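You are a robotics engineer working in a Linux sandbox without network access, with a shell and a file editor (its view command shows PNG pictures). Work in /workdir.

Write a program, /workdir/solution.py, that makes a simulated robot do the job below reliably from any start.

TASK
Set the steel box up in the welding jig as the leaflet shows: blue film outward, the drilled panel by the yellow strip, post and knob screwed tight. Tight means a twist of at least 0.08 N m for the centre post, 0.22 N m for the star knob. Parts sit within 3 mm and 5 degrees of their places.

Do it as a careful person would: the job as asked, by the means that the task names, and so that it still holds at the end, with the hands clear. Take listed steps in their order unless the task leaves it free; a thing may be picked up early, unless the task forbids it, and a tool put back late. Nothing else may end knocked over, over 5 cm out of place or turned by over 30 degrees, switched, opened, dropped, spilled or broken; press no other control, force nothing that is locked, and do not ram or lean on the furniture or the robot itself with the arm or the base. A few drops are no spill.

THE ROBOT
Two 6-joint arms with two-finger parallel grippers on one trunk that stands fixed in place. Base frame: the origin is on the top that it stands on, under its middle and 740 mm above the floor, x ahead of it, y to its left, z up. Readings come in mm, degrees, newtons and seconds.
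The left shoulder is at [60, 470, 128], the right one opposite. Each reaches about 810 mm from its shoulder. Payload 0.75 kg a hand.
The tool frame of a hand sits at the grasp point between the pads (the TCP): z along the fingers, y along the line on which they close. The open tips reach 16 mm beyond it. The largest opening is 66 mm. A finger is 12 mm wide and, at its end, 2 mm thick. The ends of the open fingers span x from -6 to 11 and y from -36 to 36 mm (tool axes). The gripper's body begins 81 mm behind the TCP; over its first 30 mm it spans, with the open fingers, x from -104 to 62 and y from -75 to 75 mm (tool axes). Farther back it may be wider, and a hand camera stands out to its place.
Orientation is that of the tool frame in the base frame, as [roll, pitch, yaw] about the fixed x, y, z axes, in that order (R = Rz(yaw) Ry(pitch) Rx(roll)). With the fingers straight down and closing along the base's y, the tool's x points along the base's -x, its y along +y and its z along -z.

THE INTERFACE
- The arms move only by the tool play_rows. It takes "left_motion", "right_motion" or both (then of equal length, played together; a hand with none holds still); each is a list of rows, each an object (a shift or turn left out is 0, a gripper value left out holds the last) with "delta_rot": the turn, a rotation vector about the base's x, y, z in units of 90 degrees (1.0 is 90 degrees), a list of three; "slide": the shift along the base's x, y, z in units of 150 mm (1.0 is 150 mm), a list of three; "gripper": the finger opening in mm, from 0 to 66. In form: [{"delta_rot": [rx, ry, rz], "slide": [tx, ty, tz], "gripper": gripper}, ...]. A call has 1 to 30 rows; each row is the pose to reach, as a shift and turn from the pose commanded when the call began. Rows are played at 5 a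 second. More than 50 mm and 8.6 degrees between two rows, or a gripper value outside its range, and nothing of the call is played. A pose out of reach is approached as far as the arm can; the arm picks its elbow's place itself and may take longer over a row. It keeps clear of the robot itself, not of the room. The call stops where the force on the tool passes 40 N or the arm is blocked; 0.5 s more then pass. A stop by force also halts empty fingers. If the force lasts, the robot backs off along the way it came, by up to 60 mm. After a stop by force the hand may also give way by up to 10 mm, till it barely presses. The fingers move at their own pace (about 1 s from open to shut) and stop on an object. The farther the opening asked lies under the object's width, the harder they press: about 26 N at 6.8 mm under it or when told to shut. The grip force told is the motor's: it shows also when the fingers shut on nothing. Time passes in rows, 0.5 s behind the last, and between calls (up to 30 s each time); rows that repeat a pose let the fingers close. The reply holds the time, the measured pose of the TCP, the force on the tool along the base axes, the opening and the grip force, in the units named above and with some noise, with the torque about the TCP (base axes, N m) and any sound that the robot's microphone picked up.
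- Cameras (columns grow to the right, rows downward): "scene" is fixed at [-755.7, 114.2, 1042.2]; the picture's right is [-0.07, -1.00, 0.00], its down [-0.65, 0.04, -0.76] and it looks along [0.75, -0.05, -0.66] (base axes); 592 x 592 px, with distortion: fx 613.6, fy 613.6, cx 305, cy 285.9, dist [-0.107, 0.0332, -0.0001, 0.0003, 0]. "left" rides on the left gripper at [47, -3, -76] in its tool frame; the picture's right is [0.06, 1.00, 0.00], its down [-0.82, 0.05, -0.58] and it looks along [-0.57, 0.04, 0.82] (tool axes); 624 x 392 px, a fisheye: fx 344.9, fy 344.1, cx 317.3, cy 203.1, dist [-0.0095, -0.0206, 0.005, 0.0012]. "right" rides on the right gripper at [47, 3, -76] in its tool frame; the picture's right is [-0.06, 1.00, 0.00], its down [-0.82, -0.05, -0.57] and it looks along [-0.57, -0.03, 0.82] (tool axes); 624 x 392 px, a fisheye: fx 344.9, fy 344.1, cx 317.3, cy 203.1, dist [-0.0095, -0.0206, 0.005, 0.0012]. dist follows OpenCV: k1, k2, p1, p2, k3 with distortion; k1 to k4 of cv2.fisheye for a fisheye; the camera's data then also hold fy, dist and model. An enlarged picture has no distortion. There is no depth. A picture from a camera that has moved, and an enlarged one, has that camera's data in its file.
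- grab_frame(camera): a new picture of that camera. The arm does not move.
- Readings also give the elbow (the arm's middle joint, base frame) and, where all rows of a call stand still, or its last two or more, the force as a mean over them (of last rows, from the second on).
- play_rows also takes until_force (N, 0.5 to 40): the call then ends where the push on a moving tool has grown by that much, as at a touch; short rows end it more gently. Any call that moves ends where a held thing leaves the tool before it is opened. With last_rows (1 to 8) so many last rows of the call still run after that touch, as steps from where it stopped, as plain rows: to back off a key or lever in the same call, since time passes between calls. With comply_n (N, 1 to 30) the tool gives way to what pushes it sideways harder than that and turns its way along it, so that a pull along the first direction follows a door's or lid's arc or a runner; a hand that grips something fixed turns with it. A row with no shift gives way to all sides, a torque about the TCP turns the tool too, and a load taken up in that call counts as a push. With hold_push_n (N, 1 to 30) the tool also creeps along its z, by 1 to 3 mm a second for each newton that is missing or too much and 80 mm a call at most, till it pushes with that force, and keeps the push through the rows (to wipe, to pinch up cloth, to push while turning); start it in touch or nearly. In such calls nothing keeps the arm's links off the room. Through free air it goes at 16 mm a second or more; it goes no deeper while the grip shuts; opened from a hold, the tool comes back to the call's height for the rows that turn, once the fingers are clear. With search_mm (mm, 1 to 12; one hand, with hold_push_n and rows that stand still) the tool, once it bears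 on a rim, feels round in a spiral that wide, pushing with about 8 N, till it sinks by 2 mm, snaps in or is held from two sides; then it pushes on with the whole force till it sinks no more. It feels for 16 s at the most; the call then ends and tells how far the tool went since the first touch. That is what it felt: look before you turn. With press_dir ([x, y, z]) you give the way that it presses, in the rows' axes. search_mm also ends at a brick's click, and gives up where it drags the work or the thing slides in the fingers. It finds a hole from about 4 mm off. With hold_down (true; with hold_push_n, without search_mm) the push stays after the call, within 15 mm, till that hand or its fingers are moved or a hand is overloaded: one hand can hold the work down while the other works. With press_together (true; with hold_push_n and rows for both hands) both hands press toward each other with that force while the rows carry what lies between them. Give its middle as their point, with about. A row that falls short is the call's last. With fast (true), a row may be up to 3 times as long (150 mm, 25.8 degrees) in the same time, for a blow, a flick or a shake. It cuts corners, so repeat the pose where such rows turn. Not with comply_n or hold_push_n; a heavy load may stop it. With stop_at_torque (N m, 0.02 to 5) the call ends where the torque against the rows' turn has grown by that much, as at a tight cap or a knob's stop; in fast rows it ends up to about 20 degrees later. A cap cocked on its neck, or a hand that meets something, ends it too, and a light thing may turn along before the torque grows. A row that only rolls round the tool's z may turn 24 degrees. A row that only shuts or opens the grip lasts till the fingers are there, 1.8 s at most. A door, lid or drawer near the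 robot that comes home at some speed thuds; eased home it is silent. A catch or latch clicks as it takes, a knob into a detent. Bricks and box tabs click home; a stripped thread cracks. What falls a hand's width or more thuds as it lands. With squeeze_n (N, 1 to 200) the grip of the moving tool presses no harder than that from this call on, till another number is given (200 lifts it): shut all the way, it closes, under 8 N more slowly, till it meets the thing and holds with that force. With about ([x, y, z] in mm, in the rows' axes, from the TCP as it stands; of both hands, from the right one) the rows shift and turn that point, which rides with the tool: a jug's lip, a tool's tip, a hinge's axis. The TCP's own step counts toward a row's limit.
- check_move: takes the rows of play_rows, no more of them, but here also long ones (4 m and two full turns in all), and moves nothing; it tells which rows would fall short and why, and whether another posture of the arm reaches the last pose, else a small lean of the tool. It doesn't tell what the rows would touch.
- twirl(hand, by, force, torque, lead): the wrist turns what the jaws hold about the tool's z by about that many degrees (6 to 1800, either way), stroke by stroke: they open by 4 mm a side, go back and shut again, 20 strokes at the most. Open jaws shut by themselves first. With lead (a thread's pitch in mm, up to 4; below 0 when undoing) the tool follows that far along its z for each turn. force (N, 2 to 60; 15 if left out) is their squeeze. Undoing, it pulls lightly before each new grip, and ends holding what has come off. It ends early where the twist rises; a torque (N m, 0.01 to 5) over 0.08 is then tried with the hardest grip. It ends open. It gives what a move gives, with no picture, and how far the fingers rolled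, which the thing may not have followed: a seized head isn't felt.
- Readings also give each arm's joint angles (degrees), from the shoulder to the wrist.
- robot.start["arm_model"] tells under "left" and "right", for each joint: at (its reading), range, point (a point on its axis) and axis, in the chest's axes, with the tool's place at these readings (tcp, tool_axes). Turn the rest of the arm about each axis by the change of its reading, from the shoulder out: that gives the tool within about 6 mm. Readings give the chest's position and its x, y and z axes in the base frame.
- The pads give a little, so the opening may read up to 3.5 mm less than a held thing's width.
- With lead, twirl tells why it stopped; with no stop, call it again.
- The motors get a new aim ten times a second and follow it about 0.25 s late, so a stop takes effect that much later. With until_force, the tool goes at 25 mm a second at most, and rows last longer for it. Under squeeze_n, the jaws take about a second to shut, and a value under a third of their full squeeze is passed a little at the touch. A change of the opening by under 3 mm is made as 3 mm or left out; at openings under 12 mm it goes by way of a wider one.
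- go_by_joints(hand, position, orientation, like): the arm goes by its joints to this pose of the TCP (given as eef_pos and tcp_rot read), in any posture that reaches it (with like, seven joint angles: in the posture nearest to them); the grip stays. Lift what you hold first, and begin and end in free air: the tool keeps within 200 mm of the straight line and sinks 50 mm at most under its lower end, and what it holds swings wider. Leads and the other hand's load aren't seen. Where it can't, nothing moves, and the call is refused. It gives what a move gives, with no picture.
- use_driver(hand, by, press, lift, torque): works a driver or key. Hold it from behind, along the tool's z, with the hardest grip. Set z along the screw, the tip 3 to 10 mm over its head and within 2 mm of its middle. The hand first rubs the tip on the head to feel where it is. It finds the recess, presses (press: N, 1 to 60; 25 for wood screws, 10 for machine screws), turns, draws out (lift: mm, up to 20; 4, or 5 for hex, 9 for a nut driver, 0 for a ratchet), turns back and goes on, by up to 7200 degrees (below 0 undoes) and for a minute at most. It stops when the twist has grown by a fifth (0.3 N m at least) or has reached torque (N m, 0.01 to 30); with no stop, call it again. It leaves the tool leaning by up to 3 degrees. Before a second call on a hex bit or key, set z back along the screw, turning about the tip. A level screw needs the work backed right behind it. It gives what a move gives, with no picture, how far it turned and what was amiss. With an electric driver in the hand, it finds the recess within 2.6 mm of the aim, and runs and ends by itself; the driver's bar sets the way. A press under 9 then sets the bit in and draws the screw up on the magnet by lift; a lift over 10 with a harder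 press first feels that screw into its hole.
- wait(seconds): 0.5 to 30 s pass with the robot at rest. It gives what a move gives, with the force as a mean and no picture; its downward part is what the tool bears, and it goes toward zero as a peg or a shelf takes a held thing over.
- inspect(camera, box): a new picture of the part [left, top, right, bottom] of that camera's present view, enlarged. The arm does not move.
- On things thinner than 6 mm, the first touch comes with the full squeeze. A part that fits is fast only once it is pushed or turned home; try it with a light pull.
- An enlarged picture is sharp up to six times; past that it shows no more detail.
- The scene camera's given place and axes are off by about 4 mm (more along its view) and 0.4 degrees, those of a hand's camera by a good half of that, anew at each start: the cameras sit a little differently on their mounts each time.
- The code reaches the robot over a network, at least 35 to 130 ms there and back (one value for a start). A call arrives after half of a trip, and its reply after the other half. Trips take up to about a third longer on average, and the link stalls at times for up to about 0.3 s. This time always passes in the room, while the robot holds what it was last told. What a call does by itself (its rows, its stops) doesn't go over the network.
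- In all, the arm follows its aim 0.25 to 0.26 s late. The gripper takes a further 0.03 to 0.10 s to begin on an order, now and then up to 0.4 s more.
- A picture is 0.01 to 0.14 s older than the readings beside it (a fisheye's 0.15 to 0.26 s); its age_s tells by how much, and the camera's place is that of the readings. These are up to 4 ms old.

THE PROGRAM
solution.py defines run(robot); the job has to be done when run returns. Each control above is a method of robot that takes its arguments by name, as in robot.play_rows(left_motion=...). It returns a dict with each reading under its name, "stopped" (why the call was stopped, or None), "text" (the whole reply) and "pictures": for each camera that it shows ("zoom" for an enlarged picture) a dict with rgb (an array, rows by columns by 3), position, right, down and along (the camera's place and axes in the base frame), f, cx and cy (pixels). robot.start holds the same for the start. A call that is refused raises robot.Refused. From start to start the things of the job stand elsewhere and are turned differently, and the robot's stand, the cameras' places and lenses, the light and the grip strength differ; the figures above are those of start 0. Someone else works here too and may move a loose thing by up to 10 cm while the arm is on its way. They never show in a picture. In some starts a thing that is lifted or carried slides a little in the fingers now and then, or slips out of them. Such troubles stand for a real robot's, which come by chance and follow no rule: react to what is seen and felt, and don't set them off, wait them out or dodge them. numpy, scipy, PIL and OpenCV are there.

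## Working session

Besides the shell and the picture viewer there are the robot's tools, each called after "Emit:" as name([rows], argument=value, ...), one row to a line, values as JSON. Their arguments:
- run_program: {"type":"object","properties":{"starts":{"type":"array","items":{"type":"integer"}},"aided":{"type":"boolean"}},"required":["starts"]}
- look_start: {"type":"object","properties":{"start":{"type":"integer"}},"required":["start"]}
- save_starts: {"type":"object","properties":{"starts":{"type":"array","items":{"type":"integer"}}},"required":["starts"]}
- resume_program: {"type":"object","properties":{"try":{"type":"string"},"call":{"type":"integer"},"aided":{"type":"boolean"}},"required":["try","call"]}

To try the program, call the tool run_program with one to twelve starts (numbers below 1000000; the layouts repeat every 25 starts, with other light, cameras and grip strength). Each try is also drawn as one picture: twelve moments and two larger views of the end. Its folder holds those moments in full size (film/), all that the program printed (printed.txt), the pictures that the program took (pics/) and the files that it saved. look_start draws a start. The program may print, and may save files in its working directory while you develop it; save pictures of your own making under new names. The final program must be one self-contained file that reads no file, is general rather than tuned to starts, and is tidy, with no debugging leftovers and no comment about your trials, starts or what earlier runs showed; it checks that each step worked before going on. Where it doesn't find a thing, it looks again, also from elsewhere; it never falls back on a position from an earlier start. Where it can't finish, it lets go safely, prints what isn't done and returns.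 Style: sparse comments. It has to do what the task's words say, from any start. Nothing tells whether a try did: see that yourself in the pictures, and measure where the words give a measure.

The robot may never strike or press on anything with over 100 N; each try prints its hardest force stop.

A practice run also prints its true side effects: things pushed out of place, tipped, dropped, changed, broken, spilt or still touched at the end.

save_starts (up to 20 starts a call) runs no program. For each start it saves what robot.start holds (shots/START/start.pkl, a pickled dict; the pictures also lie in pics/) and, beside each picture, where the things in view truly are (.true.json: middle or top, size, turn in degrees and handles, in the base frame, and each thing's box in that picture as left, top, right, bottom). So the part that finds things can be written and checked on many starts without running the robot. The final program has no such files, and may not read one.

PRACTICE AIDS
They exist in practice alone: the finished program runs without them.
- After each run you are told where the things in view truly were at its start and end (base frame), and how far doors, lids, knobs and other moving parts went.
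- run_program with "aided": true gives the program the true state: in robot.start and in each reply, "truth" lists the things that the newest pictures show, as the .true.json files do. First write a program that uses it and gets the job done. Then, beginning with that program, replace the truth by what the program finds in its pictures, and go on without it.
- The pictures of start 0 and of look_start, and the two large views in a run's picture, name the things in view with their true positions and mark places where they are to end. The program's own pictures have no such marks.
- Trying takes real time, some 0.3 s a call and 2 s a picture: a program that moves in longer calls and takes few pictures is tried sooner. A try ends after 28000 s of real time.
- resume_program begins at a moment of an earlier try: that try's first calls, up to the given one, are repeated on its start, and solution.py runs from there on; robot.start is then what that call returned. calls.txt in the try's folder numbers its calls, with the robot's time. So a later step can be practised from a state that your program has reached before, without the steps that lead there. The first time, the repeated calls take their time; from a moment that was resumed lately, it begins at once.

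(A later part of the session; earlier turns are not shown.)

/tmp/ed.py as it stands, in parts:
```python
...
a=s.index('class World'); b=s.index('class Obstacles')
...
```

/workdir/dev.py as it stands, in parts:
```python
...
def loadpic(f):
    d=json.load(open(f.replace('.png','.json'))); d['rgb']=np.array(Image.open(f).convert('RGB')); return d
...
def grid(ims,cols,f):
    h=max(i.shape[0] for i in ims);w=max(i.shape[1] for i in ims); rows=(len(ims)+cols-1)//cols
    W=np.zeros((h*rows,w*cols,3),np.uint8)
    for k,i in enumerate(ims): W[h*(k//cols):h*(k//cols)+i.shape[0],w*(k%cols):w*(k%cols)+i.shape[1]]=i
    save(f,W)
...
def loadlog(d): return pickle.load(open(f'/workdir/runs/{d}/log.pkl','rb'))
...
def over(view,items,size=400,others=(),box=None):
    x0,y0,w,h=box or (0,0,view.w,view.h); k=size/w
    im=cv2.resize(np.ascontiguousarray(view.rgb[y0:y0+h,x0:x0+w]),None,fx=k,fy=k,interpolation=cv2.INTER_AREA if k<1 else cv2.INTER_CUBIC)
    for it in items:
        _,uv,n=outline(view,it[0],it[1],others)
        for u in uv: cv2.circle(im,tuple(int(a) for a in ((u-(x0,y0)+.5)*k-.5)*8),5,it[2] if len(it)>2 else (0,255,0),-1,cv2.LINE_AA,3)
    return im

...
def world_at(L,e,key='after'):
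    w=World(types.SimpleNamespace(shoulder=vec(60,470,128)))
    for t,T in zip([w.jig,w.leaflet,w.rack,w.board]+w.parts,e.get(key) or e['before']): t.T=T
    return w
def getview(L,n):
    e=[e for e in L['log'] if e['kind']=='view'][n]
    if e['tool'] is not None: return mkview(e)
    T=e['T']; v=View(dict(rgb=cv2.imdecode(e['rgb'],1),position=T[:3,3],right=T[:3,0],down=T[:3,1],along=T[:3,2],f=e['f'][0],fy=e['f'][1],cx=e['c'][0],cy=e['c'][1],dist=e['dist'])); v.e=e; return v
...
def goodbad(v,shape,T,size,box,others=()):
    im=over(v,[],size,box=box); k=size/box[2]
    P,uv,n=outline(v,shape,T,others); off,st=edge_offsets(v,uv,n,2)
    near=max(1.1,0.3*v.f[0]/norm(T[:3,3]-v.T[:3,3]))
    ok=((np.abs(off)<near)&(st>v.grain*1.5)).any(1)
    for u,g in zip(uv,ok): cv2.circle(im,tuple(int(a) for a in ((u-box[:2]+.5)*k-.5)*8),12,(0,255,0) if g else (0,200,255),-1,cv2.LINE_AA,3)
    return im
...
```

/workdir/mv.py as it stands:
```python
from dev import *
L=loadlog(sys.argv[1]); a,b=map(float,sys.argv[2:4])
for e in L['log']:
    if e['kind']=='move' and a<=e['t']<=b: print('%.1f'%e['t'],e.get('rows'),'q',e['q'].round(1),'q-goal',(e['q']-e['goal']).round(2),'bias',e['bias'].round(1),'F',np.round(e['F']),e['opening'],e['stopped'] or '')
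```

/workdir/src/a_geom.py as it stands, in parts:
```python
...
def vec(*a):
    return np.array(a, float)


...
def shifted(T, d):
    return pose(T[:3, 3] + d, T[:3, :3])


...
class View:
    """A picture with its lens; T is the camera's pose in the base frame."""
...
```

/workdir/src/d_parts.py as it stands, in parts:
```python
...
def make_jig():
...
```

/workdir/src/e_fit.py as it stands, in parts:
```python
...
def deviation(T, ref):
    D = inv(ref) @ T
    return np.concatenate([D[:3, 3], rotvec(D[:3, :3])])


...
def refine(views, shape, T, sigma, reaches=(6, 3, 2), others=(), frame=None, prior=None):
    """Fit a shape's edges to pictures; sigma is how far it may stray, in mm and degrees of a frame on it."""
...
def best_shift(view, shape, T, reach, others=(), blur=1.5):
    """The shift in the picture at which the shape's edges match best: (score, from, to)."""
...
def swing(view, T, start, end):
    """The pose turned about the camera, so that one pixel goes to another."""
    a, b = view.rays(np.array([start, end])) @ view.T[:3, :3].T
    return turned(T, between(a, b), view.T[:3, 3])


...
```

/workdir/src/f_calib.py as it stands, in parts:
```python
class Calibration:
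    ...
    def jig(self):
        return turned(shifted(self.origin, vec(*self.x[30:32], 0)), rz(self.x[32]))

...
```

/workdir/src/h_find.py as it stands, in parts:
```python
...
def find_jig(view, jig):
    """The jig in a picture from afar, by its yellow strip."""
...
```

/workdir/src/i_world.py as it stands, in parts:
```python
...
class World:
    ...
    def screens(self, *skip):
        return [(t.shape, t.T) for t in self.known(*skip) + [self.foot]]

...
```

View /tmp/a.png

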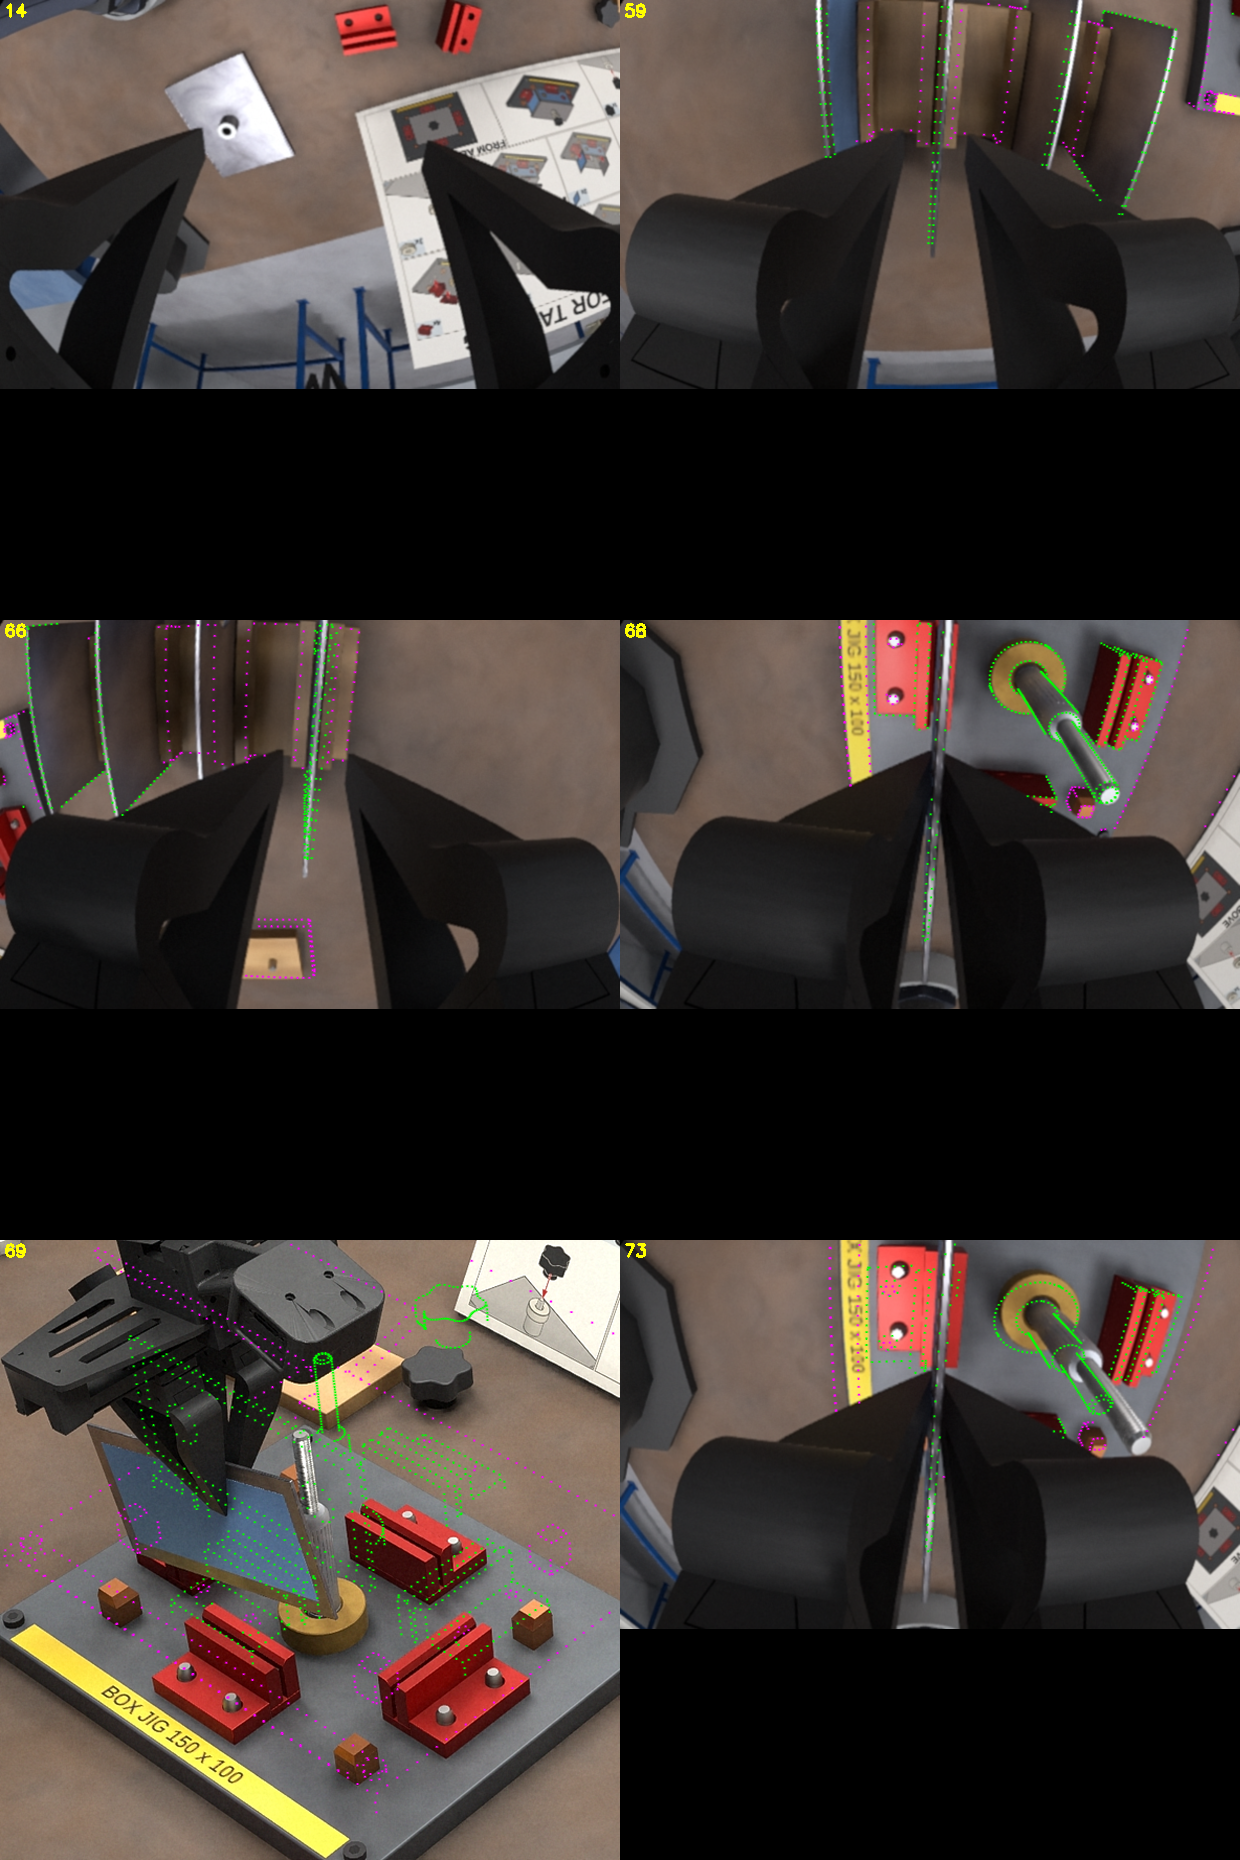

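```bash
cd /workdir && cat > t29.py <<'E'
from dev import *
L=loadlog('024_start2'); ims=[]
for n in (71,73):
    v=getview(L,n); w=world_at(L,v.e,'before'); w2=world_at(L,v.e,'after'); print(n,v.grain,deviation(w2.jig.T,w.jig.T), deviation(w.jig.T,world_at(L,getview(L,68).e).jig.T))
    o=w.screens(w.jig); f=refine([v],w.jig.shape,w.jig.T,(3,3,3,.3,.3,.5),(6,6,4,3,2),o); print(f.share,f.count,deviation(f.T,w.jig.T))
    ims+=[goodbad(v,w.jig.shape,w.jig.T,640,(190,0,434,250),o),goodbad(v,w.jig.shape,f.T,640,(190,0,434,250),o)]
grid(ims,2,'/tmp/a.png')
E
python3 t29.py; python3 mv.py 024_start2 642 668 | cut -c1-160
```

```text
71 0.8793917506933212 [ 0.  0.  0. -0.  0.  0.] [ 0.22  0.66 -1.37  0.06 -0.25 -0.  ]
0.9117647058823529 248 [ 1.93  0.27 -0.85 -0.09 -0.11  0.23]
73 0.8841212898492813 [ 4.98  1.02 -3.22  0.11  0.16  0.72] [ 2.41  1.13 -3.    0.01 -0.37  0.21]
0.8050847457627118 190 [ 4.85  0.87 -2.44 -0.01  0.11  0.72]
646.5 21 q [-34.8   1.5 107.4  -8.3  74.  103.6] q-goal [-0.35  0.29 -0.39 -0.09  0.13 -0.34] bias [ 0.  -0.   0.  -0.1  0.   0.3] F [ 2. -2. -1.] 1.5 
650.2 3 q [-34.7   1.5 107.6  -8.3  73.9 103.6] q-goal [-0.3   0.25 -0.25 -0.1   0.03 -0.37] bias [ 0.  -0.   0.  -0.1  0.   0.3] F [ 2. -2. -0.] 1.5 
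651.7 4 q [-34.7   0.3 105.5  -8.4  77.  103.3] q-goal [-0.04 -0.22  0.21 -0.14 -0.15  0.12] bias [ 0.  -0.   0.  -0.1  0.   0.3] F [ 1. -0. -5.] 1.5 
653.1 4 q [-34.3   1.3 107.5  -9.1  74.1 104. ] q-goal [-0.29 -0.05 -0.46  0.19  0.13 -1.  ] bias [ 0.  -0.   0.  -0.1  0.   0.2] F [ 0. -1.  1.] 1.5 
654.8 4 q [-36.5   1.7 110.1  -6.2  70.2 101.6] q-goal [ 0.17 -0.13 -0.37 -0.27  0.13  0.39] bias [ 0.  -0.   0.  -0.1  0.   0.2] F [1. 0. 2.] 1.5 
656.0 3 q [-36.6   1.7 110.1  -6.3  70.8 101.5] q-goal [ 0.05 -0.09 -0.13 -0.23  0.09  0.19] bias [ 0.  -0.   0.  -0.1  0.   0.2] F [-0. -0. -2.] 1.5 
657.1 3 q [-36.6   1.6 110.1  -6.   70.7 101.2] q-goal [-0.02 -0.16 -0.05  0.01  0.   -0.11] bias [ 0.  -0.   0.  -0.2  0.   0.3] F [-2. -0. -2.] 1.5 
658.5 3 q [-38.3   2.3 112.6  -6.4  66.6  99.5] q-goal [-0.21  0.06 -0.7   0.12  0.04 -0.04] bias [ 0.  -0.   0.  -0.2  0.   0.2] F [ 2. -0.  1.] 1.5 
659.6 3 q [-38.2   0.3 112.7  -6.2  68.4  99.3] q-goal [-0.02  0.06 -0.01 -0.08  0.12  0.28] bias [ 0.  -0.   0.  -0.2  0.   0.2] F [ 0.  0. -4.] 1.5 
660.8 3 q [-38.2   1.7 112.9  -6.3  66.4  99. ] q-goal [-0.18 -0.56 -0.43  0.25 -0.18 -0.5 ] bias [ 0.   0.   0.  -0.2  0.1  0.4] F [ 1. -2.  1.] 1.5 
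662.2 3 q [-38.2  -0.1 112.9  -6.1  68.   98.8] q-goal [-0.05 -0.14 -0.05  0.07 -0.03 -0.24] bias [ 0.   0.   0.  -0.2  0.1  0.4] F [-0.  0. -4.] 1.5 
663.3 3 q [-38.1   1.6 112.9  -6.3  66.7  98.8] q-goal [-0.08 -0.71 -0.39  0.18  0.13 -0.68] bias [ 0.  -0.1  0.  -0.2  0.1  0.2] F [-1. -0.  6.] 1.5 
664.5 3 q [-38.1  -0.1 112.9  -6.2  68.   99.3] q-goal [-0.06 -0.06 -0.12  0.08  0.06  0.03] bias [ 0.  -0.1  0.  -0.2  0.1  0.2] F [ 2. -1. -4.] 1.5 
665.6 3 q [-38.2   1.4 112.9  -6.5  67.1  99. ] q-goal [-0.12 -0.28 -0.08 -0.15 -0.31 -0.37] bias [ 0.  -0.1  0.  -0.2  0.1  0.3] F [-0. -1. -1.] 1.5 
666.8 3 q [-38.2   2.6 112.8  -6.6  66.7  99. ] q-goal [-0.16 -0.75 -0.14 -0.22 -0.09 -0.28] bias [ 0.  -0.1  0.  -0.2  0.1  0.3] F [-4.  1.  5.] 1.5 
```

View /tmp/a.png

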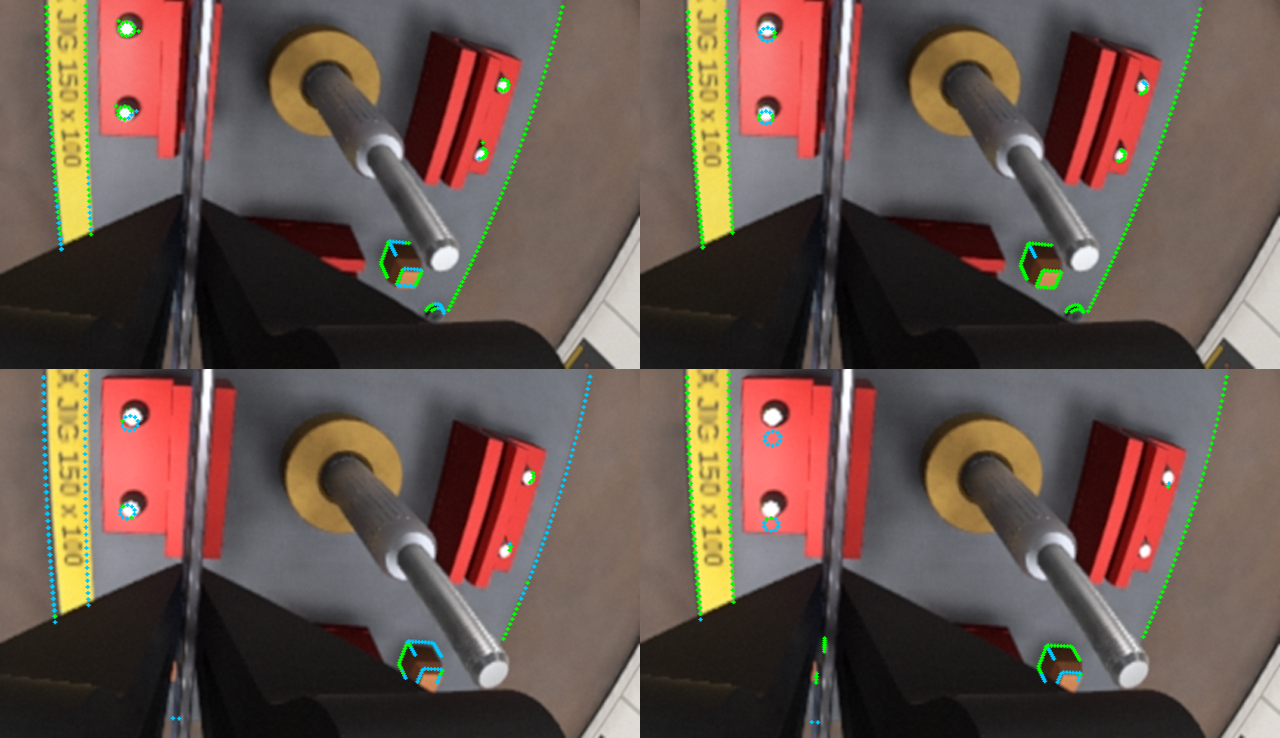

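```bash
cd /workdir && cat > t30.py <<'E'
from dev import *
L=loadlog('024_start2'); v=getview(L,69); w=world_at(L,v.e); print(v.rgb.shape,v.f,v.grain)
o=w.screens(w.jig,*w.panels)
sc,a,b=best_shift(v,w.jig.shape,w.jig.T,90,o,4); print(sc,b-a)
T=swing(v,w.jig.T,a,b); f=refine([v],w.jig.shape,T,(5,5,5,.5,.5,.5),(10,6,4,3,2),o); print(f.share,f.count,deviation(f.T,w.jig.T))
def small(v,k,blur=0):
    im=cv2.resize(v.rgb,None,fx=k,fy=k,interpolation=cv2.INTER_AREA); kk=im.shape[0]/v.h
    if blur: im=cv2.bilateralFilter(im,7,blur,2)
    return View(dict(rgb=im,position=v.T[:3,3],right=v.T[:3,0],down=v.T[:3,1],along=v.T[:3,2],f=v.f[0]*kk,cx=(v.c[0]+.5)*kk-.5,cy=(v.c[1]+.5)*kk-.5))
for k,bl in ((1,0),(.7,0),(.5,0),(1,25),(.7,25)):
    u=small(v,k,bl); print(k,bl,round(u.grain,2),[round(refine([u],w.jig.shape,shifted(f.T,vec(*d)),(.1,.1,.1,.01,.01,.01),(3,2),o).share,2) for d in ((0,0,0),(5,8,0),(-8,3,6),(20,-7,0))])
u=small(v,1,25)
grid([goodbad(v,w.jig.shape,f.T,640,(0,150,450,450),o),over(u,[],640,box=(0,150,450,450))],2,'/tmp/a.png')
print(v.T)
E
python3 t30.py; ls runs/024_start2/pics | head -3;  ls runs/024_start2/pics | grep -n zoom | head -8
```

```text
(592, 592, 3) [2214.1 2214.1] 1.2984229385852815
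0.22139428104782993 [-18.  74.]
0.7324455205811138 605 [  7.95 -22.88 -27.53   0.04   0.     0.  ]
1 0 1.3 [0.74, 0.09, 0.13, 0.08]
0.7 0 1.2 [0.74, 0.45, 0.16, 0.09]
0.5 0 1.25 [0.77, 0.51, 0.18, 0.11]
1 25 0.8 [0.73, 0.1, 0.16, 0.11]
0.7 25 0.83 [0.75, 0.45, 0.18, 0.1]
[[  -0.09   -0.6     0.79 -555.32]
 [  -1.      0.05   -0.08  166.74]
 [   0.01   -0.8    -0.6   732.45]
 [   0.      0.      0.      1.  ]]
000_left.json
000_left.png
000_right.json
11:008_zoom.json
12:008_zoom.png
159:420_zoom.json
160:420_zoom.png
165:427_zoom.json
166:427_zoom.png
```

View /tmp/a.png

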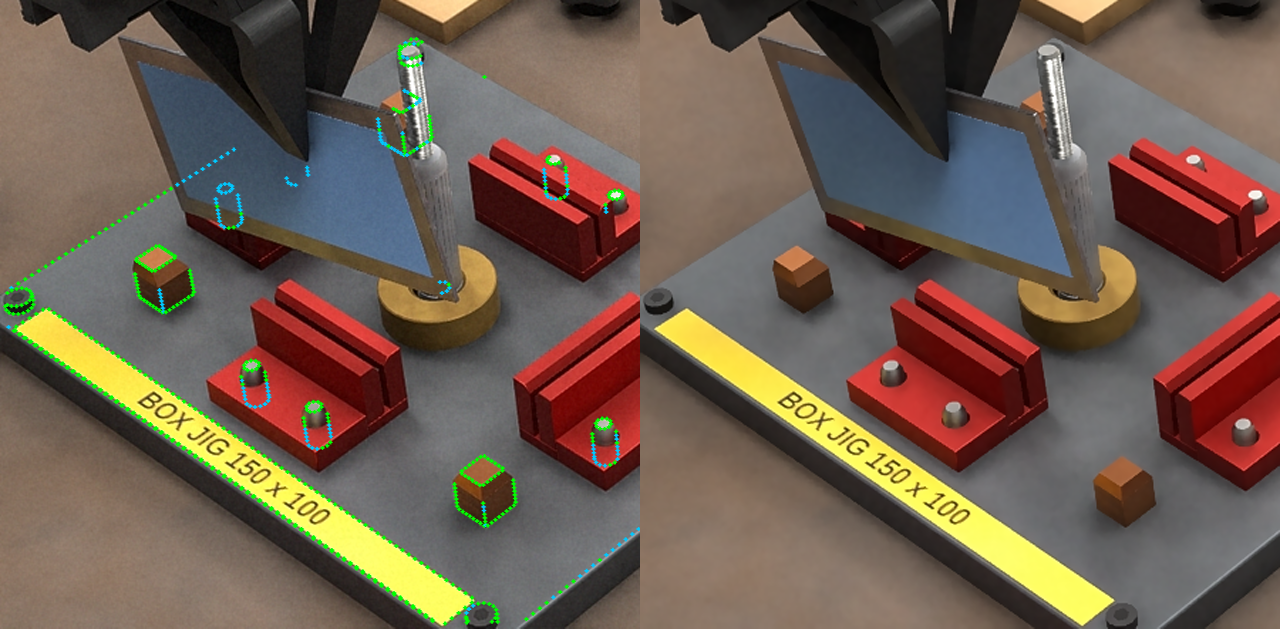

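```bash
cd /workdir && cat runs/024_start2/pics/420_zoom.json; echo; cat runs/024_start2/pics/00*_scene.json | head -30 | tr -d '\n' | cut -c1-600; python3 - <<'E'
from dev import *
L=loadlog('024_start2')
for n in (69,72):
    v=getview(L,n); print(v.T,v.f,v.c); print(v.e['before'][0][:3,3],v.e['after'][0][:3,3])
sc=View(loadpic(sorted(glob.glob('runs/024_start2/pics/*_scene.png'))[-1])); f=find_jig(sc,make_jig()); print(f.T,f.share,f.count)
E
```

```text
{"position": [-532.3, 144.7, 761.3], "right": [-0.0885, -0.9961, 0.0], "down": [-0.6068, 0.0539, -0.793], "along": [0.7899, -0.0702, -0.6092], "f": 2214.1, "cx": 673.7, "cy": 199.9, "age_s": 0.029}
{"position": [-532.3, 144.7, 761.3], "right": [-0.0885, -0.9961, 0.0], "down": [-0.6068, 0.0539, -0.793], "along": [0.7899, -0.0702, -0.6092], "f": 459.3, "cx": 305.0, "cy": 285.9, "fy": 459.3, "dist": [-0.107, 0.0332, -0.0001, 0.0003, 0], "model": "radial", "age_s": 0.017}{"position": [-532.3, 144.7, 761.3], "right": [-0.0885, -0.9961, 0.0], "down": [-0.6068, 0.0539, -0.793], "along": [0.7899, -0.0702, -0.6092], "f": 459.3, "cx": 305.0, "cy": 285.9, "fy": 459.3, "dist": [-0.107, 0.0332, -0.0001, 0.0003, 0], "model": "radial", "age_s": 0.023}
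[[  -0.09   -0.6     0.79 -555.32]
 [  -1.      0.05   -0.08  166.74]
 [   0.01   -0.8    -0.6   732.45]
 [   0.      0.      0.      1.  ]] [2214.1 2214.1] [673.7 199.9]
[323.82 254.84   3.95] [323.82 254.84   3.95]
[[  -0.1    -0.59    0.8  -611.61]
 [  -0.99    0.03   -0.1   212.96]
 [   0.03   -0.81   -0.59  665.29]
 [   0.      0.      0.      1.  ]] [2214.1 2214.1] [668.9 195. ]
[322.62 252.94   2.3 ] [322.62 252.94   2.3 ]
[[ -0.7    0.71  -0.   314.35]
 [ -0.71  -0.7    0.   253.51]
 [ -0.     0.     1.     2.72]
 [  0.     0.     0.     1.  ]] 0.9243391066545124 1014
```

```bash
cd /workdir && ls && wc -l src/*.py
```

```text
backups
build.py
calfit.py
dev.py
e1.py
ed.py
exp1.py
exp2.py
exp3.py
exp4.py
exp5.py
exp_lib.py
explore_lib.py
jigfit.py
jigobs2.pkl
mont.py
mv.py
pics
runs
shots
solution.py
src
start0
sv.py
t1.py
t10.py
t11.py
t12.py
t13.py
t14.py
t15.py
t16.py
t17.py
t18.py
t19.py
t2.py
t20.py
t21.py
t22.py
t23.py
t24.py
t25.py
t26.py
t27.py
t28.py
t29.py
t3.py
t30.py
t4.py
t5.py
t6.py
t7.py
t8.py
t9.py
tab.py
  191 src/a_geom.py
   45 src/b_kin.py
  124 src/c_shape.py
  136 src/d_parts.py
   85 src/d_things.py
  150 src/e_fit.py
   85 src/f_calib.py
  201 src/g_arm.py
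  229 src/h_find.py
  170 src/i_world.py
  107 src/j_plan.py
  230 src/k_eyes.py
  162 src/l_hands.py
  133 src/m_job.py
   57 src/z_dev.py
 2105 total
```

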